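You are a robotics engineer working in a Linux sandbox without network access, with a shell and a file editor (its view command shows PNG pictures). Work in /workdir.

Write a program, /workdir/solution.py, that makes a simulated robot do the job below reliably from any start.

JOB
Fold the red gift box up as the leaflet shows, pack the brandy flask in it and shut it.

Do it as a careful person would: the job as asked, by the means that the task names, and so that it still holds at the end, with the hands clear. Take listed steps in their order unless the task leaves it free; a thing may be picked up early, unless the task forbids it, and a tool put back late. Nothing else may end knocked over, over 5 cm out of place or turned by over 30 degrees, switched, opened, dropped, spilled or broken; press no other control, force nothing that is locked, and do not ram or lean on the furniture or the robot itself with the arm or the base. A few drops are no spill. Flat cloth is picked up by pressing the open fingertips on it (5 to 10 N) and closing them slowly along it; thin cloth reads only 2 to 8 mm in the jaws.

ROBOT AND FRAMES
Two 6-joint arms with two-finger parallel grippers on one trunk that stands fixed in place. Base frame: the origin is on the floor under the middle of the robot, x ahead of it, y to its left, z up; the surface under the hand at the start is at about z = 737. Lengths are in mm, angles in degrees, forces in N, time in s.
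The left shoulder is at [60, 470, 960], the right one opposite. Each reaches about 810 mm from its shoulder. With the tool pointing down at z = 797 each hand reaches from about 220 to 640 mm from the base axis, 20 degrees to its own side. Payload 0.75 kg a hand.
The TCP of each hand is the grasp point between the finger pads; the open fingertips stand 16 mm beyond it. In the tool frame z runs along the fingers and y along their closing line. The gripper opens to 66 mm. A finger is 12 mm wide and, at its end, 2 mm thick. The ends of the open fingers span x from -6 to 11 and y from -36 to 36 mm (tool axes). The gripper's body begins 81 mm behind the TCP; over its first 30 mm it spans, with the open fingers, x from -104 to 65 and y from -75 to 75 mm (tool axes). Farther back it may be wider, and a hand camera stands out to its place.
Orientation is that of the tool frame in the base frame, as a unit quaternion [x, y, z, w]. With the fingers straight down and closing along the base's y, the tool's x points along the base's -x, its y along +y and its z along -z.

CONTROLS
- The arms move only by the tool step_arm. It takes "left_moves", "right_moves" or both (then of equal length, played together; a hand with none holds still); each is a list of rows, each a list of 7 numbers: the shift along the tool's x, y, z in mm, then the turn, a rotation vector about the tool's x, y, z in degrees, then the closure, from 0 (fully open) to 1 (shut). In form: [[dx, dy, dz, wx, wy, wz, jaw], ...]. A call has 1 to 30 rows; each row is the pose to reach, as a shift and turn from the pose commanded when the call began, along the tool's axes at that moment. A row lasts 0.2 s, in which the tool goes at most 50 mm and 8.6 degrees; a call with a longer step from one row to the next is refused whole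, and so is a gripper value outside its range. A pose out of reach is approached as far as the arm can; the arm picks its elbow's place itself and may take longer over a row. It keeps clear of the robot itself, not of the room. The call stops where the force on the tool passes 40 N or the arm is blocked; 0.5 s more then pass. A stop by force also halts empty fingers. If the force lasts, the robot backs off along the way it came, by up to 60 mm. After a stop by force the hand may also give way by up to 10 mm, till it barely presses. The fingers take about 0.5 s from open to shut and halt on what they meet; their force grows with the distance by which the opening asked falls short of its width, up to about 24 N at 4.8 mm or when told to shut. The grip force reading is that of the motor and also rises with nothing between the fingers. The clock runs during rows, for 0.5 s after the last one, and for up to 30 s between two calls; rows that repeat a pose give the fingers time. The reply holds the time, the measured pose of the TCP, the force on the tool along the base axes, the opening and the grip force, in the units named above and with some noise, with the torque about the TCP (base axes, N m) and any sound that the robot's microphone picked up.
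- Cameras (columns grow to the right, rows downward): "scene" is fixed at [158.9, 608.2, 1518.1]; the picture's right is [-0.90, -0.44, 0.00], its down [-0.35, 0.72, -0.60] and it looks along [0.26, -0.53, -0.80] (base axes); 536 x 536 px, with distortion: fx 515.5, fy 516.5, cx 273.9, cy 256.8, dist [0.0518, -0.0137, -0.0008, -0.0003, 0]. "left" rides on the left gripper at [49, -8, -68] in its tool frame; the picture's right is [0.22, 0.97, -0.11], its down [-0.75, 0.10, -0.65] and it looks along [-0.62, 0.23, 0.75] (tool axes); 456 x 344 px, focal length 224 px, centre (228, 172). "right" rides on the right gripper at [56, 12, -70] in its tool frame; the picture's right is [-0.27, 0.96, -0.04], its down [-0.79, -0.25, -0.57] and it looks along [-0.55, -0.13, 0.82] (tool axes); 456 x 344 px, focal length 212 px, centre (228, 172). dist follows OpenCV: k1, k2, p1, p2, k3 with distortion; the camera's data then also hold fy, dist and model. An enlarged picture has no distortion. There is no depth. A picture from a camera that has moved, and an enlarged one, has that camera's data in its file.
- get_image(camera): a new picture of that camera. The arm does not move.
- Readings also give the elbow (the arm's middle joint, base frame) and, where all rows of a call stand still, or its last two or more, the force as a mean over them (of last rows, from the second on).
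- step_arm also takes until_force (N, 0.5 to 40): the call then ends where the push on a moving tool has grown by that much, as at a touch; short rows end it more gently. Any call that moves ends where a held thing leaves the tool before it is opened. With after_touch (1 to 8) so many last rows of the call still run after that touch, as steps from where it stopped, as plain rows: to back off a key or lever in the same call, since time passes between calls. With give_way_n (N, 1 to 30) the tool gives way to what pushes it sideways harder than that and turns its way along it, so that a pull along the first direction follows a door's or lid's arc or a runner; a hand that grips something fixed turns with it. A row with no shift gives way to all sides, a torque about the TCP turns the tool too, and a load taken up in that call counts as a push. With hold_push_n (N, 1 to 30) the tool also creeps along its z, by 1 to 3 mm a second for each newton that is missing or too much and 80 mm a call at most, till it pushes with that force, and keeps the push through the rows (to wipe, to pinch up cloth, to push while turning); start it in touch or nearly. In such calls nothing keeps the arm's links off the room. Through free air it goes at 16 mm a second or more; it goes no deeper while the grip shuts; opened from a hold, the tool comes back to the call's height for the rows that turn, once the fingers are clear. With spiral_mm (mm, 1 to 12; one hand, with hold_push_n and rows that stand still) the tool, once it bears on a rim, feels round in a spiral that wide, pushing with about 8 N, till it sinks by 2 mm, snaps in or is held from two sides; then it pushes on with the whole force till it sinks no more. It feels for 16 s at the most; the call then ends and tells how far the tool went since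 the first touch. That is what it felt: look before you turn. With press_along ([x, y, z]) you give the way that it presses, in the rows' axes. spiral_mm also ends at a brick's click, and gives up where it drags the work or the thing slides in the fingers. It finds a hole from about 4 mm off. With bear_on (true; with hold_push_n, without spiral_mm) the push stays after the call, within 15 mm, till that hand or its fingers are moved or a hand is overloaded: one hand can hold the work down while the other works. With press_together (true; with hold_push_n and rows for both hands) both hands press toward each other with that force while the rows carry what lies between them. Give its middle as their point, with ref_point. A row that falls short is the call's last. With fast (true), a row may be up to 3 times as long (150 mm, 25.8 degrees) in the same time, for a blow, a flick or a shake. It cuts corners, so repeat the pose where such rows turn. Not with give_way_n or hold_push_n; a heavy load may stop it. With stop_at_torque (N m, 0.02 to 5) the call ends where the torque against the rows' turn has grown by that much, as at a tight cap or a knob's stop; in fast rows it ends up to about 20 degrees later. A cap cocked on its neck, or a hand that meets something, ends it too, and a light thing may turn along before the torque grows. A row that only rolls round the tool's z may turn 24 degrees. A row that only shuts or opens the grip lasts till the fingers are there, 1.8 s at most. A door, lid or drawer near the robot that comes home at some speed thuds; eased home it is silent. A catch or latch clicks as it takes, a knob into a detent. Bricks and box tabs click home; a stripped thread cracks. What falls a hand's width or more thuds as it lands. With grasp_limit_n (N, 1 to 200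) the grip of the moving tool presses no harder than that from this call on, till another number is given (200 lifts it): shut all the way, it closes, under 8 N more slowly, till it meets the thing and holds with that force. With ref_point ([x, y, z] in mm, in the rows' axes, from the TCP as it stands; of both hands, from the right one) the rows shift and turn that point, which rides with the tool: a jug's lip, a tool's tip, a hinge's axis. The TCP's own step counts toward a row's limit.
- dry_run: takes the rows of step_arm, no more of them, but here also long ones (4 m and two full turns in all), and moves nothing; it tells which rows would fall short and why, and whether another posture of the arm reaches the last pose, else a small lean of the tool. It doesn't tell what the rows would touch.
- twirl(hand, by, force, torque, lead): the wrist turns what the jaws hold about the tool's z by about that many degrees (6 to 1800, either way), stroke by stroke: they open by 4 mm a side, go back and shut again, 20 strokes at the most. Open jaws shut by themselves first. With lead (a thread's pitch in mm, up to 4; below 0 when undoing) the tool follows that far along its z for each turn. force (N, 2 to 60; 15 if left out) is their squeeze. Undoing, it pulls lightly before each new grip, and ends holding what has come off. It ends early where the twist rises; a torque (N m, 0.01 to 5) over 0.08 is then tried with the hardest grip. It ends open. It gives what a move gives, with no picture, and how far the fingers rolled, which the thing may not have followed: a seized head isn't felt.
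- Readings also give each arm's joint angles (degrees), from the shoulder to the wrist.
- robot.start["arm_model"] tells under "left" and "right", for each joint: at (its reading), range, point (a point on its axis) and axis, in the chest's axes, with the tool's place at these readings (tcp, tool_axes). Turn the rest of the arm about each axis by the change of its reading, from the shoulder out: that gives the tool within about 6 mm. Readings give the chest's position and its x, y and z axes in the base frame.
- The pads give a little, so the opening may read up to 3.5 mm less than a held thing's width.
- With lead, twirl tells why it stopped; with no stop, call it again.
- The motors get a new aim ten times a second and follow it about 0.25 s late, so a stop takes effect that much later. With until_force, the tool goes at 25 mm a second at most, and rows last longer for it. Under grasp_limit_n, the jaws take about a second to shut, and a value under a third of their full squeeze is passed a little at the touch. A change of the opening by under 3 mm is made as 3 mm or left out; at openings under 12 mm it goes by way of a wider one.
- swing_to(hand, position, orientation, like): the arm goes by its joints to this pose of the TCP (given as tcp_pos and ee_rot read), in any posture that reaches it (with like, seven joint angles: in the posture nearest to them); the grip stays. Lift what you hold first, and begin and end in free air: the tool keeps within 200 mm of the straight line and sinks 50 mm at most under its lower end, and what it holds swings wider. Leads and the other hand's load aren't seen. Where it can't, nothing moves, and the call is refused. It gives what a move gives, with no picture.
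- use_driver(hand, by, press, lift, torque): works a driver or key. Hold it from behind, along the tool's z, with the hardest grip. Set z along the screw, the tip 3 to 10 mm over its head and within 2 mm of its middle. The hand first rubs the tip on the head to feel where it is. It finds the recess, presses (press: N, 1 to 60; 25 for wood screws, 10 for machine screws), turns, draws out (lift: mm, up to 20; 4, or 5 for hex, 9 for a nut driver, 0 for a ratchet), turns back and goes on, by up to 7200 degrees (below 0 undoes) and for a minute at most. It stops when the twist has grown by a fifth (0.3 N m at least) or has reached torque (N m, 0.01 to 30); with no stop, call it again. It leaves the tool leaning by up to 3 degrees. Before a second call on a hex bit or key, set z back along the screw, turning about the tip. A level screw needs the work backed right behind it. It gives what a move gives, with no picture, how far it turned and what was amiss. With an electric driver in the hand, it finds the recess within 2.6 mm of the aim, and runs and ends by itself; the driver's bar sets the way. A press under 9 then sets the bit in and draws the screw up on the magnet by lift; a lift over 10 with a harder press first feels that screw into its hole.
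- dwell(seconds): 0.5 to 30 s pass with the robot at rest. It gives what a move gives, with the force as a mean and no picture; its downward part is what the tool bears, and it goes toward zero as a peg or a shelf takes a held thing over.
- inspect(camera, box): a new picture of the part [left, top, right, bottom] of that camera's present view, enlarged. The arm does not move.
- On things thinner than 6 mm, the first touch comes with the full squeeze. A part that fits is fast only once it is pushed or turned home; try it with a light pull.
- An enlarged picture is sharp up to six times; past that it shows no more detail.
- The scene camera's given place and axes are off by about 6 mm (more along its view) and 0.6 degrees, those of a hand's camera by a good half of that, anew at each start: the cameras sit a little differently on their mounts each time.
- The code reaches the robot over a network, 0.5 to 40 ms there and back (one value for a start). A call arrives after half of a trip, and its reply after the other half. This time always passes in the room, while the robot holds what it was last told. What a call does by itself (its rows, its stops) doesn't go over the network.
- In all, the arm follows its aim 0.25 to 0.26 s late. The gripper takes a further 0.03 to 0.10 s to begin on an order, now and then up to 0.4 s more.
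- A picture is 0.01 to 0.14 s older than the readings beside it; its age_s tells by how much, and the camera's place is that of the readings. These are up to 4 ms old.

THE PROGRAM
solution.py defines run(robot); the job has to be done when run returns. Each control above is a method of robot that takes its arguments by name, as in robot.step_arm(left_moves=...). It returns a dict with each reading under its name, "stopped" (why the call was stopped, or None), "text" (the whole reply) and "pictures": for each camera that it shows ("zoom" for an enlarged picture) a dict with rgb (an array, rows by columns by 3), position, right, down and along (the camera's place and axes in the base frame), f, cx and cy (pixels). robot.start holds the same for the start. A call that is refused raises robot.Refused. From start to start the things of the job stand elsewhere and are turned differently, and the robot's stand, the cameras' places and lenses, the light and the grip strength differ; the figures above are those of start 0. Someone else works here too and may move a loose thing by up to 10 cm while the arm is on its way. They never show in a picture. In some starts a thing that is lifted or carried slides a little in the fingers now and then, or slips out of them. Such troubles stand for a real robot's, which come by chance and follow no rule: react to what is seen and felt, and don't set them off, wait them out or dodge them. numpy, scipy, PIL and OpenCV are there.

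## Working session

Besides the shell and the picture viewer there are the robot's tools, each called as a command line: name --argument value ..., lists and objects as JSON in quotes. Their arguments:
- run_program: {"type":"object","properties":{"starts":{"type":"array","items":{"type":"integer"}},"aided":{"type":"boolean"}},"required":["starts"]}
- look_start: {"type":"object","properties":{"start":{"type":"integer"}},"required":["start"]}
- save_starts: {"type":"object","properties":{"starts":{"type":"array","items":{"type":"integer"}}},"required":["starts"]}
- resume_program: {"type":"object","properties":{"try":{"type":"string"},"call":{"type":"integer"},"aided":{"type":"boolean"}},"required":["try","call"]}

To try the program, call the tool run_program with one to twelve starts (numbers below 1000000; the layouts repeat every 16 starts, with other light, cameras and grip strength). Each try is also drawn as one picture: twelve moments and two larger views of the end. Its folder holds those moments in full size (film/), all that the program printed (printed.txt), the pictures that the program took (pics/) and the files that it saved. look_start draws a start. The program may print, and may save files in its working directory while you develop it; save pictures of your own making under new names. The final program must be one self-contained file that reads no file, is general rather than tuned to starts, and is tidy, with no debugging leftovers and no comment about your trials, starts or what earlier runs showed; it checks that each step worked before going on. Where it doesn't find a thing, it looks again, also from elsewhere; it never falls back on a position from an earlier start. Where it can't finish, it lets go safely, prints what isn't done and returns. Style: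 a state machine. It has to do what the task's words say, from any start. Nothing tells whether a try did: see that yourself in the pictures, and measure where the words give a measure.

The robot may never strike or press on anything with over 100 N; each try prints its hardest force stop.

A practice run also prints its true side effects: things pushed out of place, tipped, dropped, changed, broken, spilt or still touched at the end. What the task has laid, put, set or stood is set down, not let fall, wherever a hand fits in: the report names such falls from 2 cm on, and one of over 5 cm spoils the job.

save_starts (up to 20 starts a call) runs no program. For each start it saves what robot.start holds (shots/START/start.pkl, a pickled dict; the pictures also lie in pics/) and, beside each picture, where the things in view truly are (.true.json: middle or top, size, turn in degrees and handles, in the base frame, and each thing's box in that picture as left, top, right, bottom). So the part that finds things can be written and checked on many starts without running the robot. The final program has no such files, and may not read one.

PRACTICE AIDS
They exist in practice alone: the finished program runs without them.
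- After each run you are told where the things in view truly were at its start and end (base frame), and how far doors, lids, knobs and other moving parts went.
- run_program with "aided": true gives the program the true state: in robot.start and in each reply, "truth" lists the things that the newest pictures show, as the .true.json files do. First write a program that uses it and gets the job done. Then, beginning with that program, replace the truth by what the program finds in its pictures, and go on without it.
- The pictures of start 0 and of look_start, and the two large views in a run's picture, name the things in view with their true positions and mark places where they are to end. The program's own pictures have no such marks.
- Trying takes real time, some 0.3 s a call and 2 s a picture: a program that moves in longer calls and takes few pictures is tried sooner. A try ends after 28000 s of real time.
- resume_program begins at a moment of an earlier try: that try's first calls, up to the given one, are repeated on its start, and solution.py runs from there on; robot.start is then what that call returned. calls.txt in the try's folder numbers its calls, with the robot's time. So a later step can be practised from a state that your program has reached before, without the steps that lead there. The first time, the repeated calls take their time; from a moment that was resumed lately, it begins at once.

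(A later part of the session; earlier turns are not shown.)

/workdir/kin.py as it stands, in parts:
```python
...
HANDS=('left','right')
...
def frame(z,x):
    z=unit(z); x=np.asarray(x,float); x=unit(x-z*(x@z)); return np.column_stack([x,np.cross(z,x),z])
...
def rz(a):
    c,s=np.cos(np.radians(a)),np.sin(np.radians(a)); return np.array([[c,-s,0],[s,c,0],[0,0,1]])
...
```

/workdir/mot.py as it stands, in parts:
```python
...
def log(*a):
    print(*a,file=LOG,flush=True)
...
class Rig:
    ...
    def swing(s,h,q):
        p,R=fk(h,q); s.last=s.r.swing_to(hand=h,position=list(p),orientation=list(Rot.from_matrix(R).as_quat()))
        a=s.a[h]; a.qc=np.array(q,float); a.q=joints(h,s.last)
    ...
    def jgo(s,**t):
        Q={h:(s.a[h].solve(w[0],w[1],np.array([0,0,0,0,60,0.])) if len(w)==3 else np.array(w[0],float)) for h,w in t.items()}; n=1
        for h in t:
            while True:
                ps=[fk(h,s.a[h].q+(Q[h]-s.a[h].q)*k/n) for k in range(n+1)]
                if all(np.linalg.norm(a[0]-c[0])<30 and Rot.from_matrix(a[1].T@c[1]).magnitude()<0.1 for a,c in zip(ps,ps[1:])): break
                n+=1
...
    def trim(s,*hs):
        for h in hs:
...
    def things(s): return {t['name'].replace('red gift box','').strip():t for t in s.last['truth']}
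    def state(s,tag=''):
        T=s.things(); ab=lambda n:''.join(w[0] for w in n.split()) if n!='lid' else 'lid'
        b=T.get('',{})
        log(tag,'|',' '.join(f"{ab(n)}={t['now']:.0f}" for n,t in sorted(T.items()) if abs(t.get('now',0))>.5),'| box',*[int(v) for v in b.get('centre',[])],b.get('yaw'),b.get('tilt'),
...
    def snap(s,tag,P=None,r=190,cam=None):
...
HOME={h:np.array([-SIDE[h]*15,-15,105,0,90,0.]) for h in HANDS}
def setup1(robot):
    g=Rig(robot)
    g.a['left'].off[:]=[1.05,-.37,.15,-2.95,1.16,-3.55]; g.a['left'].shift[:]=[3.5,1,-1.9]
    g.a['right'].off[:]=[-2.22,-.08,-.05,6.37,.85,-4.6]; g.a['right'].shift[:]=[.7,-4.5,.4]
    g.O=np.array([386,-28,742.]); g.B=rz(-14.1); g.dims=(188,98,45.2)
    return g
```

```bash
cd /workdir && wc -l *.py && ls runs
```

```text
   35 exp.py
   54 kin.py
   59 lib0.py
   95 mot.py
  184 solution.py
   37 t1.py
   24 t2.py
   15 t3.py
   21 t4.py
   13 t5.py
   49 vis0.py
  586 total
002_start1
003_start1
004_start1
004_start14
005_start1
006_start1
007_start8
008_start1
009_start1
010_start1
011_start1
012_start1
013_start1
014_start1
015_start1
```

```bash
cd /workdir && cat kin.py mot.py exp.py show.sh
```

```text
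import numpy as np, cv2, pickle, json
from scipy.spatial.transform import Rotation as Rot
from scipy.optimize import least_squares
HANDS=('left','right')
SIDE={'left':1,'right':-1}
np.set_printoptions(precision=1,suppress=True,linewidth=200)
def unit(v):
    v=np.asarray(v,float); return v/np.linalg.norm(v)
def frame(z,x):
    z=unit(z); x=np.asarray(x,float); x=unit(x-z*(x@z)); return np.column_stack([x,np.cross(z,x),z])
DOWN=frame([0,0,-1],[-1,0,0])
def rx(a):
    c,s=np.cos(np.radians(a)),np.sin(np.radians(a)); return np.array([[1,0,0],[0,c,-s],[0,s,c]])
def ry(a):
    c,s=np.cos(np.radians(a)),np.sin(np.radians(a)); return np.array([[c,0,s],[0,1,0],[-s,0,c]])
def rz(a):
    c,s=np.cos(np.radians(a)),np.sin(np.radians(a)); return np.array([[c,-s,0],[s,c,0],[0,0,1]])
UP=np.array([59.55,0,300.]); L1=np.linalg.norm(UP); L2=300.; L3=199.8
LO=np.array([-175,-104,2,-175,-105,-175.]); HI=np.array([175,70,178,175,126,175.])
def shoulder(h): return np.array([60,470*SIDE[h],960.])
def chain(h,q):
    A=rz(q[0]); B=A@ry(q[1]); C=B@ry(q[2]-90); D=C@rx(q[3]); E=D@ry(q[4]); F=E@rx(q[5])
    s=shoulder(h); e=s+B@UP; w=e+C[:,0]*L2; p=w+E[:,0]*L3
    return p,F@ry(90),np.array([s,s,e,w,w,w]),np.array([A[:,2],A[:,1],A[:,1],C[:,0],D[:,1],E[:,0]])
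def fk(h,q): return chain(h,q)[:2]
def jac(h,q,off=0):
    p,R,o,a=chain(h,q); return np.vstack([np.cross(a,p+R[:,2]*off-o).T,a.T])
def wrap(a): return (np.asarray(a)+180)%360-180
def ik_all(h,p,R):
    w=p-R[:,2]*L3-shoulder(h); r=np.hypot(w[0],w[1]); d=np.linalg.norm(w)
    if d>L1+L2-0.5: return []
    az=np.degrees(np.arctan2(w[1],w[0])); el=np.degrees(np.arctan2(w[2],r))
    up=el+np.degrees(np.arccos((L1*L1+d*d-L2*L2)/(2*L1*d))); fo=el-np.degrees(np.arccos((L2*L2+d*d-L1*L1)/(2*L2*d)))
    q1=np.degrees(np.arctan2(UP[2],UP[0]))-up; q2=90-fo-q1
    M=(rz(az)@ry(-fo)).T@R@ry(-90)
    b=np.degrees(np.arccos(np.clip(M[0,0],-1,1))); a=np.degrees(np.arctan2(M[1,0],-M[2,0])); c=np.degrees(np.arctan2(M[0,1],M[0,2]))
    return [np.array([az,q1,q2,a,b,c]),np.array([az,q1,q2,wrap(a+180),-b,wrap(c+180)])]
def ik(h,p,R,like=np.array([0,0,0,0,60,0.])):
    s=ik_all(h,p,R)
    return min(s,key=lambda q:np.abs(q-like)[3:].sum()) if s else None
def ok(q,m=3): return q is not None and (q>LO+m).all() and (q<HI-m).all()
def joints(h,r):
    q=np.array(r[h+'_joint angles'],float)[[0,1,3,4,5,6]]; q[[0,3,5]]*=-SIDE[h]; return q
def pose(h,r): return np.array(r[h+'_tcp_pos'],float),Rot.from_quat(r[h+'_ee_rot']).as_matrix()
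def project(c,P):
    d=np.atleast_2d(P)-c['position']; z=d@c['along']; x=d@c['right']/z; y=d@c['down']/z
    if 'dist' in c:
        k1,k2,p1,p2,k3=c['dist']; r2=x*x+y*y; k=1+k1*r2+k2*r2**2+k3*r2**3
        x,y=x*k+2*p1*x*y+p2*(r2+2*x*x),y*k+p1*(r2+2*y*y)+2*p2*x*y
    return np.column_stack([c['cx']+c['f']*x,c['cy']+c.get('fy',c['f'])*y])
def zoom(robot,cam,P,r):
    u=project(cam,P)[0]; k=r*cam['f']/np.linalg.norm(P-cam['position'])
    H,W=cam['rgb'].shape[:2]
    return robot.inspect(camera='scene',box=[int(max(0,u[0]-k)),int(max(0,u[1]-k)),int(min(W,u[0]+k)),int(min(H,u[1]+k))])
LOG=open('log.txt','w')
def log(*a):
    print(*a,file=LOG,flush=True)
KP=np.array([43,265,227,78,37,10.4]); FRIC=np.array([.24,.72,.42,.12,.08,.33])
def grav(h,a):
    p,R,o,ax=chain(h,a)
    vs=np.array([(o[2]-o[1])/300,(o[3]-o[2])/300,R[:,2],R[:,0]])
    G=ax@np.cross(vs,[0,0,-1.]).T; G[2:,0]=0; G[3:,1]=0
    return G@[4.5,1.9,0.6,-0.04]
class Arm:
    def __init__(s,h):
        s.h=h; s.off=np.zeros(6); s.shift=np.zeros(3); s.tip=np.array([2.,0,16]); s.jaw=0.
        s.q=None; s.qc=None; s.dir=np.zeros(6); s.bias=np.zeros(6); s.F=np.zeros(3)
    def true(s,q):
        p,R=fk(s.h,q+s.off); return p+R@s.tip+s.shift,R
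    def solve(s,p,R,like=None):
        q=ik(s.h,p-R@s.tip-s.shift,R,(s.q if like is None else like)+s.off)
        if q is None or not ok(q-s.off,1): raise ValueError(f'unreachable {s.h} {p} {R[:,2]} {q}')
        return q-s.off
    def command(s,q,F):
        load=np.degrees(jac(s.h,q+s.off,16)[:3].T@F/1000/KP)
        s.dir=np.clip(s.dir+(q-s.q)/.12,-1,1); s.q=q; s.F=F
        return q-np.degrees(grav(s.h,q)/KP)+FRIC*s.dir+s.bias+load
class Rig:
    def __init__(s,robot):
        s.r=robot; s.last=robot.start; s.a={h:Arm(h) for h in HANDS}; s.shots=[]; s.cam=robot.get_image(camera='scene')['pictures']['scene']
    def swing(s,h,q):
        p,R=fk(h,q); s.last=s.r.swing_to(hand=h,position=list(p),orientation=list(Rot.from_matrix(R).as_quat()))
        a=s.a[h]; a.qc=np.array(q,float); a.q=joints(h,s.last)
    def now(s,h):
        q=joints(h,s.last); p,R=s.a[h].true(q); return p+pose(h,s.last)[0]-fk(h,q)[0],R
    def aim(s,h): return s.a[h].true(s.a[h].q)
    def force(s,h): return np.array(s.last[h+'_ft_force'])
    def play(s,paths,**kw):
        n=max(len(p) for p in paths.values())
        cm={h:[(s.a[h].command(q,F),j) for q,j,F in p+[p[-1]]*(n-len(p))] for h,p in paths.items()}
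        for i in range(0,n,20):
            arg={}
            for h in cm:
                a=s.a[h]; p0,R0=fk(h,a.qc); rows=[]
                for q,j in cm[h][i:i+20]:
                    p,R=fk(h,q); rows.append([*map(float,R0.T@(p-p0)),*map(float,Rot.from_matrix(R0.T@R).as_rotvec(degrees=True)),float(j)])
                arg[h+'_moves']=rows; a.qc=q; a.jaw=j
            s.last=s.r.step_arm(**arg,**kw)
            ex=[l for l in s.last['text'].split('\n') if not l.startswith(('left_','right_','chest','time','left joints','right joints'))]
            if ex: log('  TEXT',ex)
            if 'out of reach' in s.last['text']: raise RuntimeError('short')
            if s.last['stopped']: raise RuntimeError(s.last['stopped'])
    def go(s,v=25,**t):
        """waypoints (p,R,jaw) per hand, straight lines, synchronised by index"""
        paths={h:[] for h in t}; cur={h:(*s.aim(h),s.a[h].jaw,s.a[h].q,s.a[h].F) for h in t}
        for i in range(max(map(len,t.values()))):
            W={h:(*t[h][min(i,len(t[h])-1)],np.zeros(3)) for h in t}
            rv={h:Rot.from_matrix(cur[h][1].T@W[h][1]).as_rotvec() for h in t}
            n=int(np.ceil(max(1,*[max(np.linalg.norm(W[h][0]-cur[h][0])/v,np.linalg.norm(rv[h])/.1,np.linalg.norm(W[h][3]-cur[h][4])/2) for h in t])))
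            for h in t:
                p,R,j,q,F=cur[h]
                for k in range(1,n+1):
                    q=s.a[h].solve(p+(W[h][0]-p)*k/n,R@Rot.from_rotvec(rv[h]*k/n).as_matrix(),q); paths[h].append((q,j+(W[h][2]-j)*k/n,F+(W[h][3]-F)*k/n))
                cur[h]=(np.array(W[h][0],float),W[h][1],W[h][2],q,W[h][3])
        s.play(paths)
    def jgo(s,**t):
        Q={h:(s.a[h].solve(w[0],w[1],np.array([0,0,0,0,60,0.])) if len(w)==3 else np.array(w[0],float)) for h,w in t.items()}; n=1
        for h in t:
            while True:
                ps=[fk(h,s.a[h].q+(Q[h]-s.a[h].q)*k/n) for k in range(n+1)]
                if all(np.linalg.norm(a[0]-c[0])<30 and Rot.from_matrix(a[1].T@c[1]).magnitude()<0.1 for a,c in zip(ps,ps[1:])): break
                n+=1
        s.play({h:[(s.a[h].q+(Q[h]-s.a[h].q)*k/n,t[h][-1],np.zeros(3)) for k in range(1,n+1)] for h in t})
    def trim(s,*hs):
        for h in hs:
            a=s.a[h]; a.bias+=(a.q-joints(h,s.last))*.7
        s.play({h:[(s.a[h].q,s.a[h].jaw,s.a[h].F)] for h in hs})
    def things(s): return {t['name'].replace('red gift box','').strip():t for t in s.last['truth']}
    def state(s,tag=''):
        T=s.things(); ab=lambda n:''.join(w[0] for w in n.split()) if n!='lid' else 'lid'
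        b=T.get('',{})
        log(tag,'|',' '.join(f"{ab(n)}={t['now']:.0f}" for n,t in sorted(T.items()) if abs(t.get('now',0))>.5),'| box',*[int(v) for v in b.get('centre',[])],b.get('yaw'),b.get('tilt'),
            '|',*[h[0]+" e"+",".join(f"{v:.0f}" for v in s.B.T@(s.now(h)[0]-s.aim(h)[0])) for h in HANDS if s.a[h].q is not None])
    def snap(s,tag,P=None,r=190,cam=None):
        if cam and P is not None:
            c=s.r.start['pictures'][cam]; p,R=pose(cam,s.r.start); u=project(c,p+R@np.array(P,float))[0]
            s.last={**s.last,**s.r.inspect(camera=cam,box=[int(v) for v in (u[0]-r,u[1]-r*.75,u[0]+r,u[1]+r*.75)])}; im=(255*(s.last['pictures']['zoom']['rgb']/255)**.6).astype('uint8')
        elif cam: s.last={**s.last,**s.r.get_image(camera=cam)}; im=s.last['pictures'][cam]['rgb']
        else: s.last={**s.last,**zoom(s.r,s.cam,s.O+[0,0,40] if P is None else P,r)}; im=s.last['pictures']['zoom']['rgb']
        k=400/max(im.shape[:2]); im=cv2.resize(im[...,::-1],None,fx=k,fy=k,interpolation=cv2.INTER_AREA); im=im[max(0,im.shape[0]//2-160):][:320]; o=np.zeros((320,400,3),'uint8'); o[:im.shape[0],:im.shape[1]]=im
        cv2.putText(o,tag,(4,16),0,.55,(255,0,0),2); s.shots.append(o); s.state(tag)
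        S=s.shots+[o*0]*(-len(s.shots)%4); cv2.imwrite('sheet.png',np.vstack([np.hstack(S[i:i+4]) for i in range(0,len(S),4)]))
HOME={h:np.array([-SIDE[h]*15,-15,105,0,90,0.]) for h in HANDS}
def setup1(robot):
    g=Rig(robot)
    g.a['left'].off[:]=[1.05,-.37,.15,-2.95,1.16,-3.55]; g.a['left'].shift[:]=[3.5,1,-1.9]
    g.a['right'].off[:]=[-2.22,-.08,-.05,6.37,.85,-4.6]; g.a['right'].shift[:]=[.7,-4.5,.4]
    g.O=np.array([386,-28,742.]); g.B=rz(-14.1); g.dims=(188,98,45.2)
    return g
def run(robot):
    g=setup1(robot); L,W,H=g.dims
    P=lambda *a:g.O+g.B@np.array(a,float); F=lambda z,x:g.B@frame(z,x); V=lambda *a:g.B@np.array(a,float)
    for h in HANDS: g.swing(h,HOME[h])
    c=lambda a:np.cos(np.radians(a)); sn=lambda a:np.sin(np.radians(a))
    E=-W/2-H; xi=E+64
    def sync():
        b=g.things()['']; g.O[:2]=b['centre'][:2]; g.B=rz(b['yaw']+90)
    ang=lambda:g.things()['front wall']['now']
    def w(t,gap,f=8,z=3,x=xi,sq=0):
        R=F([-sn(t),0,-c(t)],[0,1,0]); return (P(x-gap/2*c(t),-70,z+gap/2*sn(t)),R,min(1,1-(gap-sq)/66),V(0,0,-f))
    Rl=F([.5,0,-1],[0,-1,0]); o=Rl[:,1]*33*np.sign(Rl[2,1]); Q=lambda *a:P(*a)+o; Y=78
    g.jgo(right=w(-2,66,0,60)[:3],left=(Q(E-10,Y,60),Rl,0)); g.go(right=[w(-2,66,0,12,xi-3)],left=[(Q(E-10,Y,12),Rl,0)],v=10); g.trim(*HANDS)
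    for t0,f in ((-2.5,20),(-3.2,20),(-1.8,20)):
        sync(); g.go(right=[w(t0,66,0,10,xi-3),w(t0,66,0,3,xi-3),w(t0,66,f,3,xi-3)],v=4)
        g.go(right=[w(t0,62,f,3,xi-3,sq=8)]*2); g.go(right=[w(t,60,f,3,xi-3,sq=6) for t in (0,2,4,6,8)]); g.state(f"peel {g.last['right_finger_gap']} {g.last['right_gripper_force']}")
        if ang()>8: break
        g.go(right=[w(8,66,f),w(8,66,0),w(0,66,0,25)],v=4)
    else: return
    sync()
    g.go(left=[(Q(E-8,Y,1),Rl,0),(Q(E-8,Y,1),Rl,0,V(0,0,-1)),(Q(E+8,Y,1),Rl,0,V(0,0,-1)),(Q(E+10,Y,10),Rl,0)],v=4); g.snap('under',cam='left')
    g.go(right=[w(8,66,f,3,xi-3)]*2); g.state('open')
    def pt(a,r=34): return (Q(-W/2-r*c(a)-1.5*sn(a),Y,1.5+r*sn(a)-1.5*c(a)),Rl,0)
    cur=15
    for a in (30,45,70,90,110,130,150):
        g.go(left=[pt(b) for b in np.arange(cur,a+1,5)],v=6); g.state(f'push{a}')
        if a==130: g.snap('130')
        cur=max(8,a-65)
        g.go(left=[pt(b) for b in np.arange(a,cur-1,-5)],v=6); g.state(f'  rel')
        if a==90:
            g.go(left=[pt(b) for b in np.arange(cur,a+1,5)],v=6); g.last=robot.dwell(seconds=20); g.snap('held')
            g.go(left=[pt(b) for b in np.arange(a,cur-1,-5)],v=6); g.state(f'  rel')
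            Rr=F([0,.7,-1],[-1,0,0])
            g.go(right=[w(8,66,0),w(8,66,0,70),(P(25,-20,70),Rr,1),(P(25,-20,10),Rr,1),(P(25,-20,4),Rr,1),(P(25,-20,4),Rr,1,V(0,0,-20))],v=12); sync()
    g.last=robot.dwell(seconds=20); g.snap('end')
rm -f dbg/sheet.png; d=$(ls -d runs/* | tail -1); echo $d; cat $d/log.txt | tail -${1:-60}; cp $d/sheet.png dbg/sheet.png 2>/dev/null
```

```bash
cd /workdir && sh show.sh; ls runs/015_start1 runs/015_start1/film; cat vis0.py
```

```text
runs/015_start1
peel 57.0 8.0 | fw=12 | box 384 -28 744 -104.0 0 | l e-2,2,-3 r e-5,-1,1
under | fw=13 | box 385 -28 744 -104.0 0 | l e-5,-1,-5 r e-4,-0,1
open |  | box 387 -28 744 -105.0 0 | l e-1,-0,1 r e-2,1,1
push30 |  | box 387 -28 744 -105.0 0 | l e-1,-1,1 r e-2,1,1
  rel |  | box 387 -28 744 -105.0 0 | l e0,1,-1 r e-2,1,1
push45 |  | box 387 -28 744 -105.0 0 | l e-1,-1,-0 r e-2,1,1
  rel |  | box 387 -28 744 -105.0 0 | l e1,-0,-0 r e-2,1,1
push70 |  | box 387 -28 744 -105.0 0 | l e-1,-0,-1 r e-2,1,1
  rel |  | box 387 -28 744 -105.0 0 | l e1,-0,-0 r e-2,1,1
push90 |  | box 387 -28 744 -105.0 0 | l e-1,-1,1 r e-2,1,1
  rel |  | box 387 -28 744 -105.0 0 | l e0,1,0 r e-2,1,1
held |  | box 387 -28 744 -105.0 0 | l e-1,-2,0 r e-2,1,1
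  rel |  | box 387 -28 744 -105.0 0 | l e-0,-0,-0 r e-2,1,1
push110 |  | box 389 -27 744 -105.0 0 | l e-1,-1,-0 r e-0,2,-0
  rel |  | box 389 -27 744 -105.0 0 | l e1,-1,2 r e-0,2,-0
push130 |  | box 389 -27 744 -105.0 0 | l e-1,-1,0 r e-0,2,-0
130 |  | box 389 -27 744 -105.0 0 | l e-1,-1,0 r e-0,2,-0
  rel |  | box 389 -27 744 -105.0 0 | l e1,-1,0 r e-0,2,-0
push150 |  | box 389 -27 744 -105.0 0 | l e-0,-1,0 r e-0,2,-0
  rel |  | box 389 -27 744 -105.0 0 | l e0,-0,-1 r e-0,2,-0
end |  | box 389 -27 744 -105.0 0 | l e0,0,-1 r e-0,2,-0
runs/015_start1:
calls.txt
film
film.png
log.txt
pics
printed.txt
sheet.png
solution.py

runs/015_start1/film:
00_0s.png
01_0s.png
02_14s.png
03_19s.png
04_30s.png
05_38s.png
06_65s.png
07_73s.png
08_87s.png
09_95s.png
10_123s.png
11_123s.png
from kin import *
from scipy.ndimage import map_coordinates
def half_outline(L,W,H):
    l,w=L/2,W/2; e=l-3.1; el=w-4.2; o=l+H; i=o+6.7+H-2.7
    d=w+H; ld=W-2.7; g=l-10.8; gw=H-9.8; t=l-15.8; te=d+ld+H-6
    ear=[(w+3.8,e),(w+3.8,e+el-3.5),(w+7.8,e+el),(w+0.63*H,e+el),(w+H-3.4,e+el/2),(w+H-1.8,e)]
    P=[(-d+11,0),(-d+9.5,5.5),(-d+5.5,9.8),(-d,11.5),(-d,e)]+[(-x,y) for x,y in ear[::-1]]
    side=[(w+.5,e),(w+1.6,l+6),(w+1.6,o),(w-2.4,o),(w-5.8,i)]
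    P+=[(-x,y) for x,y in side]+side[::-1]+ear+[(d,e),(d+1,g),(d+3.3,g)]
    P+=[(d+3.3+a*ld,g+b*gw) for a,b in ((.012,.16),(.047,.35),(.11,.51),(.195,.68),(.42,1),(.755,1))]+[(d+ld-6.5,g),(d+ld,g),(d+ld+1,t)]
    P+=[(te-22+22*np.sin(a),t-22+22*np.cos(a)) for a in np.radians([0,22,45,68,90])]+[(te,0)]
    return np.array(P)
def outline(L,W,H):
    P=half_outline(L,W,H); return np.vstack([P,(P*[1,-1])[-2:0:-1]])
_n=np.linalg.norm(np.roll(outline(185,102,50),-1,0)-outline(185,102,50),axis=1)
IDX=np.concatenate([[i]*int(n//7) for i,n in enumerate(_n)]).astype(int)
FR=np.concatenate([(np.arange(int(n//7))+.5)/max(1,int(n//7)) for n in _n])
def samples(L,W,H):
    P=outline(L,W,H); D=np.roll(P,-1,0)-P; S=P[IDX]+D[IDX]*FR[:,None]; T=D[IDX]/np.linalg.norm(D[IDX],axis=1)[:,None]
    return np.c_[S,0*FR],np.c_[T,0*FR]
def redness(rgb):
    f=cv2.GaussianBlur(rgb.astype('float32'),(0,0),0.7)
    return (f[...,0]-f[...,1])/(f[...,0]+f[...,1]+20),f
def edges(c,f,P,T,N,rad):
    """find the red->table edge along the normals"""
    u=project(c,P); t=project(c,P+T)-u; t/=np.linalg.norm(t,axis=1)[:,None]; n=t[:,::-1]*[1,-1]
    n*=np.sign(((project(c,P+N)-u)*n).sum(1))[:,None]
    k=np.arange(-rad-3,rad+3.1,.5); pts=u[:,None]+n[:,None]*k[None,:,None]
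    v=np.stack([map_coordinates(f[...,i],[pts[...,1],pts[...,0]],order=1,cval=0) for i in range(2)],-1)
    r=(v[...,0]-v[...,1])/(v[...,0]+v[...,1]+20); g=v[...,1]
    sc=(g[:,7:-5]-g[:,5:-7])*((r[:,:-12]>.25)&(r[:,12:]<.2)&(g[:,12:]>g[:,:-12]*1.3))
    j=sc.argmax(1); good=(sc.max(1)>4)&((P-c['position'])@c['along']>20)
    jj=np.clip(j,1,sc.shape[1]-2); ar=np.arange(len(j)); gr=g[:,7:-5]-g[:,5:-7]
    a,b,cc=gr[ar,jj-1],gr[ar,jj],gr[ar,jj+1]; off=np.clip(.5*(a-cc)/np.minimum(a-2*b+cc,-1e-6),-1,1)
    return u+n*(k[jj+6]+.5*off)[:,None],n,good
def moved(c,x,about):
    R=Rot.from_rotvec(x[3:6],degrees=True).as_matrix(); d=dict(c)
    d['position']=about+R@(c['position']-about)+x[:3]
    for k in('right','down','along'): d[k]=R@c[k]
    return d
def fit_cam(c,B,dims,about,rads=(30,20,12,6,3,3),free=False):
    f=redness(c['rgb'])[1]; x=np.r_[np.zeros(6),dims]
    def geo(x):
        S,T=samples(*x[6:9]); R=rz(B[3]); return S@R.T+B[:3],T@R.T,(T@rz(90).T)@R.T
    for rad in rads:
        e,n,g=edges(moved(c,x,about),f,*geo(x),rad)
        res=lambda x:np.r_[((project(moved(c,x,about),geo(x)[0][g])-e[g])*n[g]).sum(1),x[:3]/20,x[3:6]/10,(x[6:]-dims)*(.01 if free else 100)]
        r=least_squares(res,x,loss='cauchy',f_scale=rad/4); x=r.x
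    return x,g.sum(),np.median(np.abs(r.fun[:-9])),geo(x)[0],np.sqrt(np.diag(np.linalg.inv(r.jac.T@r.jac)))[:6]*.7
```

View /workdir/dbg/sheet.png

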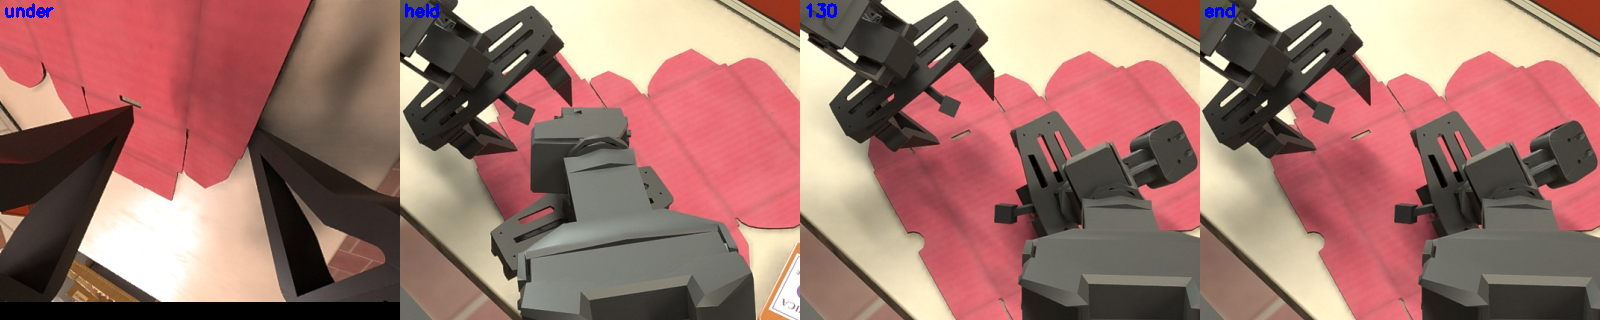

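View /workdir/start0/pics/000_scene.png

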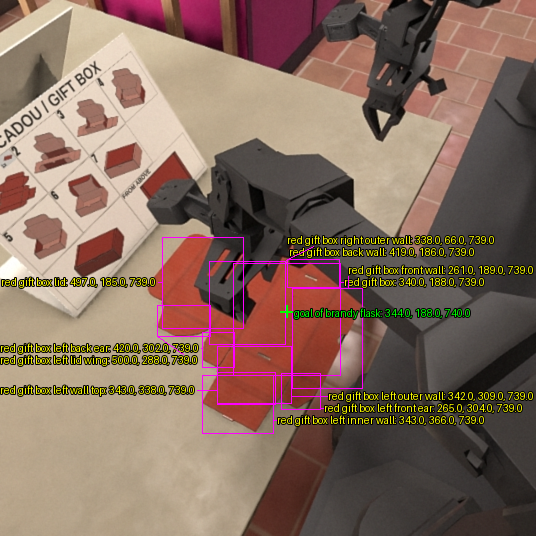

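```bash
cd /workdir && cat > exp.py <<'E'
def run(robot):
    g=setup1(robot); L,W,H=g.dims
    P=lambda *a:g.O+g.B@np.array(a,float); F=lambda z,x:g.B@frame(z,x); V=lambda *a:g.B@np.array(a,float)
    for h in HANDS: g.swing(h,HOME[h])
    c=lambda a:np.cos(np.radians(a)); sn=lambda a:np.sin(np.radians(a)); Z=np.array([0,0,1.])
    def sync():
        b=g.things().get('')
        if b: g.O[:2]=b['centre'][:2]; g.B=rz(b['yaw']+90)
    def peel(h,E,n,xd,f=22,t0=-2.5,ts=(0,7,14,21,28,35),sq=8):
        E=np.array(E,float); n=np.array(n,float); I=E-n*61
        def w(t,gap,f=0,z=3,sq=0):
            R=F(n*sn(t)-Z*c(t),xd); return (P(*(I+n*gap/2*c(t)+Z*(z+gap/2*sn(t)))),R,min(1,1-(gap-sq)/66),V(0,0,-f))
        go=lambda ws,v=25:g.go(v=v,**{h:ws})
        sync(); g.jgo(**{h:w(t0,66,0,70)[:3]}); go([w(t0,66,0,12)],10); g.trim(h)
        go([w(t0,66,0,3),w(t0,66,f,3)],4)
        go([w(t0,62,f,3,sq=8)]*2+[w(t,60-t/7,f,3,sq=sq) for t in ts]); g.snap(f"peel {g.last[h+'_finger_gap']} {g.last[h+'_gripper_force']}",cam=h)
        t=ts[-1]; go([w(t,66,f),w(t,66,0),w(t,66,0,60)]); g.state('   rel'); g.jgo(**{h:(HOME[h],0)})
    peel('right',[-W/2-H,-60,0],[-1,0,0],[0,1,0])
    peel('right',[-25,-L/2-2*H-4,0],[0,-1,0],[-1,0,0])
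    peel('left',[-25,L/2+2*H+4,0],[0,1,0],[-1,0,0],f=14,sq=6)
    peel('right',[W/2+H+58,-L/2-H+20.6,0],[0,-1,0],[-1,0,0])
    peel('left',[W/2+H+58,L/2+H-20.6,0],[0,1,0],[-1,0,0],f=14,sq=6,ts=(0,7,14,21))
E
sed -i 's|np.linalg.norm(rv\[h\])/.1,|np.linalg.norm(rv[h])/.125,|' mot.py
cat kin.py mot.py exp.py > solution.py
```

```text
(no output)
```

run_program --starts '[1]' --aided true

```text
start 1: the program crashed; ended at 38 s after 20 calls; force stops 1, the hardest at 46 N; side effects: none; picture: runs/016_start1/film.png
truly, at the start (base frame, mm): red gift box middle [386.0, -28.0, 744.0], turned -104.0 degrees; brandy flask middle [417.0, -240.0, 755.0], turned -163.0 degrees; red gift box inside top [390.0, -29.0, 745.0], turned -104.0 degrees; red gift box left front ear middle [345.0, 97.0, 744.0], turned to -0.0 degrees (shut 90.0, open 0.0); red gift box left outer wall middle [414.0, 85.0, 744.0], turned to -0.0 degrees (shut 90.0, open 0.0); red gift box left wall top middle [420.0, 110.0, 744.0], turned to 0.0 degrees (shut 90.0, open 0.0); red gift box left inner wall middle [426.0, 134.0, 744.0], turned to 0.0 degrees (shut 90.0, open 0.0); red gift box front wall middle [317.0, -11.0, 744.0], turned to 0.0 degrees (shut 90.0, open 0.0); red gift box left back ear middle [481.0, 63.0, 744.0], turned to 0.0 degrees (shut 90.0, open 0.0); red gift box back wall middle [456.0, -46.0, 744.0], turned to -0.0 degrees (shut 90.0, open 0.0); red gift box left lid wing middle [548.0, 33.0, 744.0], turned to 0.0 degrees (shut 90.0, open 0.0); red gift box right inner wall middle [346.0, -191.0, 744.0], turned to 0.0 degrees (shut 90.0, open 0.0); red gift box right front ear middle [291.0, -120.0, 744.0], turned to -0.0 degrees (shut 90.0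, open 0.0); red gift box right back ear middle [427.0, -154.0, 744.0], turned to 0.0 degrees (shut 90.0, open 0.0); red gift box right wall top middle [352.0, -167.0, 744.0], turned to 0.0 degrees (shut 90.0, open 0.0); red gift box right outer wall middle [358.0, -142.0, 744.0], turned to -0.0 degrees (shut 90.0, open 0.0)
truly, at the end (base frame, mm): red gift box middle [396.0, -13.0, 744.0], turned -103.0 degrees; brandy flask middle [418.0, -241.0, 755.0], turned -162.0 degrees; red gift box inside top [400.0, -13.0, 745.0], turned -103.0 degrees; red gift box right inner wall middle [358.0, -176.0, 746.0], turned to 3.7 degrees (shut 90.0, open 0.0); red gift box right wall top middle [364.0, -151.0, 744.0], turned to 1.2 degrees (shut 90.0, open 0.0); red gift box right outer wall middle [370.0, -126.0, 744.0], turned to -0.0 degrees (shut 90.0, open 0.0); red gift box right front ear middle [302.0, -106.0, 744.0], turned to 0.1 degrees (shut 90.0, open 0.0); red gift box right back ear middle [439.0, -137.0, 744.0], turned to 0.1 degrees (shut 90.0, open 0.0); red gift box front wall middle [327.0, 4.0, 744.0], turned to 1.1 degrees (shut 90.0, open 0.0); red gift box right lid wing middle [513.0, -141.0, 744.0], turned to 0.0 degrees (shut 90.0, open 0.0); red gift box back wall middle [466.0, -29.0, 744.0], turned to 0.0 degrees (shut 90.0, open 0.0); red gift box lid middle [534.0, -45.0, 744.0], turned to 0.1 degrees (shut 90.0, open 0.0); red gift box left front ear middle [353.0, 112.0, 744.0], turned to 0.1 degrees (shut 90.0, open 0.0); red gift box left outer wall middle [422.0, 101.0, 744.0], turned to 0.3 degrees (shut 90.0, open 0.0); red gift box tuck flap middle [599.0, -60.0, 744.0], turned to 0.0 degrees (shut 90.0, open 0.0); red gift box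 left back ear middle [490.0, 81.0, 744.0], turned to 0.1 degrees (shut 90.0, open 0.0)
truly, parts that move: red gift box left front ear turns from 90 (shut) to 0 (open) degrees: -0 at the start, -0 to 0.1 on the way, 0.1 at the end; red gift box left outer wall turns from 90 (shut) to 0 (open) degrees: -0 at the start, -0 to 0.5 on the way, 0.3 at the end; red gift box left wall top turns from 90 (shut) to 0 (open) degrees: 0 at the start, 0 to 0 on the way, -0 at the end; red gift box left inner wall turns from 90 (shut) to 0 (open) degrees: 0 at the start, 0 to 0 on the way, -0 at the end; red gift box front wall turns from 90 (shut) to 0 (open) degrees: 0 at the start, 0 to 1.1 on the way, 1.1 at the end; red gift box left back ear turns from 90 (shut) to 0 (open) degrees: 0 at the start, 0 to 0.1 on the way, 0.1 at the end; red gift box back wall turns from 90 (shut) to 0 (open) degrees: -0 at the start, -0 to 0.1 on the way, 0 at the end; red gift box left lid wing turns from 90 (shut) to 0 (open) degrees: 0 at the start, 0 to 0 on the way, 0 at the end
Traceback (most recent call last):
  File "solution.py", line 168, in run
    peel('right',[-25,-L/2-2*H-4,0],[0,-1,0],[-1,0,0])
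    ~~~~^^^^^^^^^^^^^^^^^^^^^^^^^^^^^^^^^^^^^^^^^^^^^^
  File "solution.py", line 166, in peel
    t=ts[-1]; go([w(t,66,f),w(t,66,0),w(t,66,0,60)]); g.state('   rel'); g.jgo(**{h:(HOME[h],0)})
              ~~^^^^^^^^^^^^^^^^^^^^^^^^^^^^^^^^^^^^
  File "solution.py", line 162, in <lambda>
    go=lambda ws,v=25:g.go(v=v,**{h:ws})
                      ~~~~^^^^^^^^^^^^^^
  File "solution.py", line 115, in go
    s.play(paths)
    ~~~~~~^^^^^^^
  File "solution.py", line 102, in play
    if s.last['stopped']: raise RuntimeError(s.last['stopped'])
                          ^^^^^^^^^^^^^^^^^^^^^^^^^^^^^^^^^^^^^
RuntimeError: stopped in row 2 (right hand): the force on the tool passed its limit at 46 N (the readings are from after the stop); the commanded pose is now the measured one
```

```bash
cd /workdir && sh show.sh
```

```text
runs/016_start1
peel 45.4 0.1 | fw=1 row=1 | box 387 -27 744 -103.0 0 | l e-0,0,-0 r e-4,-1,-1
   rel | fw=1 | box 390 -26 744 -103.0 0 | l e-0,0,-0 r e-4,-0,0
peel 42.6 0.1 | fw=1 riw=4 rwt=1 | box 393 -19 744 -103.0 0 | l e-0,0,-0 r e4,0,-2
  TEXT ['stops so far: 1, the hardest at 46 N', 'stopped in row 2 (right hand): the force on the tool passed its limit at 46 N (the readings are from after the stop); the commanded pose is now the measured one']
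```

View /workdir/dbg/sheet.png

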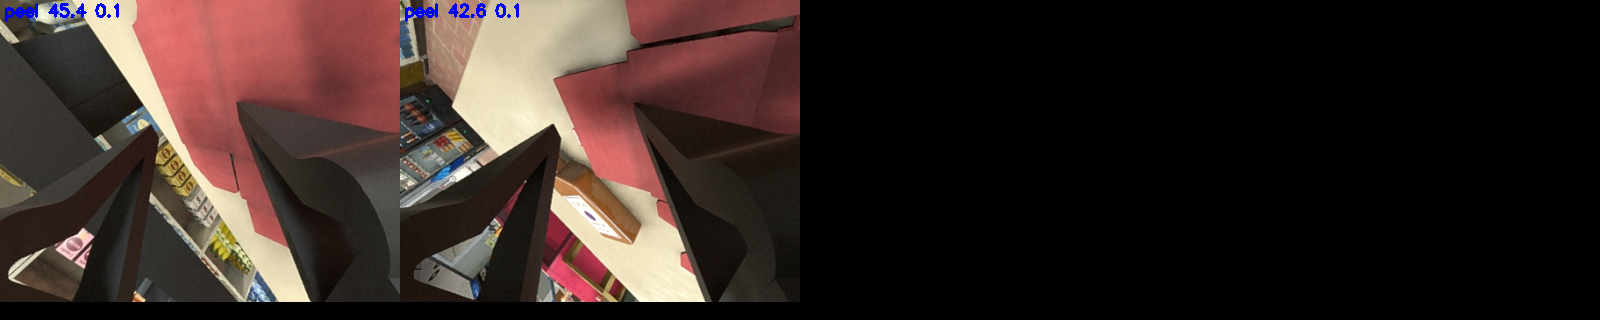

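```bash
cd /workdir
cat > pre.py <<'E'
c=lambda a:np.cos(np.radians(a)); sn=lambda a:np.sin(np.radians(a)); Z=np.array([0,0,1.])
def begin(robot):
    global g,L,W,H
    g=setup1(robot); L,W,H=g.dims
    for h in HANDS: g.swing(h,HOME[h])
P=lambda *a:g.O+g.B@np.array(a,float); F=lambda z,x:g.B@frame(z,x); V=lambda *a:g.B@np.array(a,float)
def sync():
    b=g.things().get('')
    if b: g.O[:2]=b['centre'][:2]; g.B=rz(b['yaw']+90)
def run(robot):
    begin(robot)
    try: main(robot)
    except Exception as e:
        import traceback; log(traceback.format_exc()[-700:])
E
cat > exp.py <<'E'
def main(robot):
    Rr=F([0,.5,-1],[0,-1,0]); Rl=F([0,-sn(55),-c(55)],[-1,0,0]); o=Rl[:,1]*33*np.sign(Rl[2,1]); Q=lambda *a:P(*a)+o
    E=L/2+2*H+4; X=-22; hy=60
    g.jgo(right=(P(-5,hy,60),Rr,0),left=(Q(X,E+8,60),Rl,0)); g.go(right=[(P(-5,hy,12),Rr,0)],left=[(Q(X,E+8,12),Rl,0)],v=10); g.trim(*HANDS)
    hold=lambda f:(P(-5,hy,3),Rr,0,V(0,f,-14))
    g.go(right=[(P(-5,hy,3),Rr,0),hold(0)],left=[(Q(X,E+5,1),Rl,0),(Q(X,E+5,1),Rl,0,V(0,0,-3))],v=4); g.state('down')
    r=H; hh=E-r
    def pt(a,f=8): return (Q(X,hh+r*c(a),1+r*sn(a)),Rl,0,V(0,-f*c(a/2),-f*sn(a/2)))
    g.go(right=[hold(7)],left=[(Q(X,E,1),Rl,0,V(0,-8,-2))],v=4); g.snap('push',cam='left')
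    for a in (10,20,30,45,60):
        g.go(right=[hold(7)],left=[pt(a)],v=4); g.state(f'lift{a}')
    g.snap('60',cam='left')
    g.go(right=[hold(0)],left=[pt(60,0),(Q(X,E+15,45),Rl,0)],v=6); g.snap('rel',cam='right'); sync()
    g.last=robot.dwell(seconds=20); g.state('20s')
    g.go(left=[(Q(X,E+15,3),Rl,0),(Q(X,E-15,4),Rl,0)],v=6); g.state('under')
    def pu(a,r=32): return (Q(X,hh+r*c(a),1+r*sn(a)),Rl,0)
    for y,z in ((E-25,25),(E-45,40),(E-65,55),(E-85,60),(E-105,60),(E-125,55),(E-135,35)):
        g.go(left=[(Q(X,y,z),Rl,0)],v=6); g.state(f'push {y-L/2:.0f} {z}')
        g.go(left=[(Q(X,min(y+70,E+5),z),Rl,0)],v=12); g.state('   rel')
        g.go(left=[(Q(X,y,z),Rl,0)],v=12)
    g.snap('end'); g.snap('end',cam='right')
E
cat > mk.sh <<'E'
cat kin.py mot.py pre.py exp.py > solution.py
E
sh mk.sh
```

```text
(no output)
```

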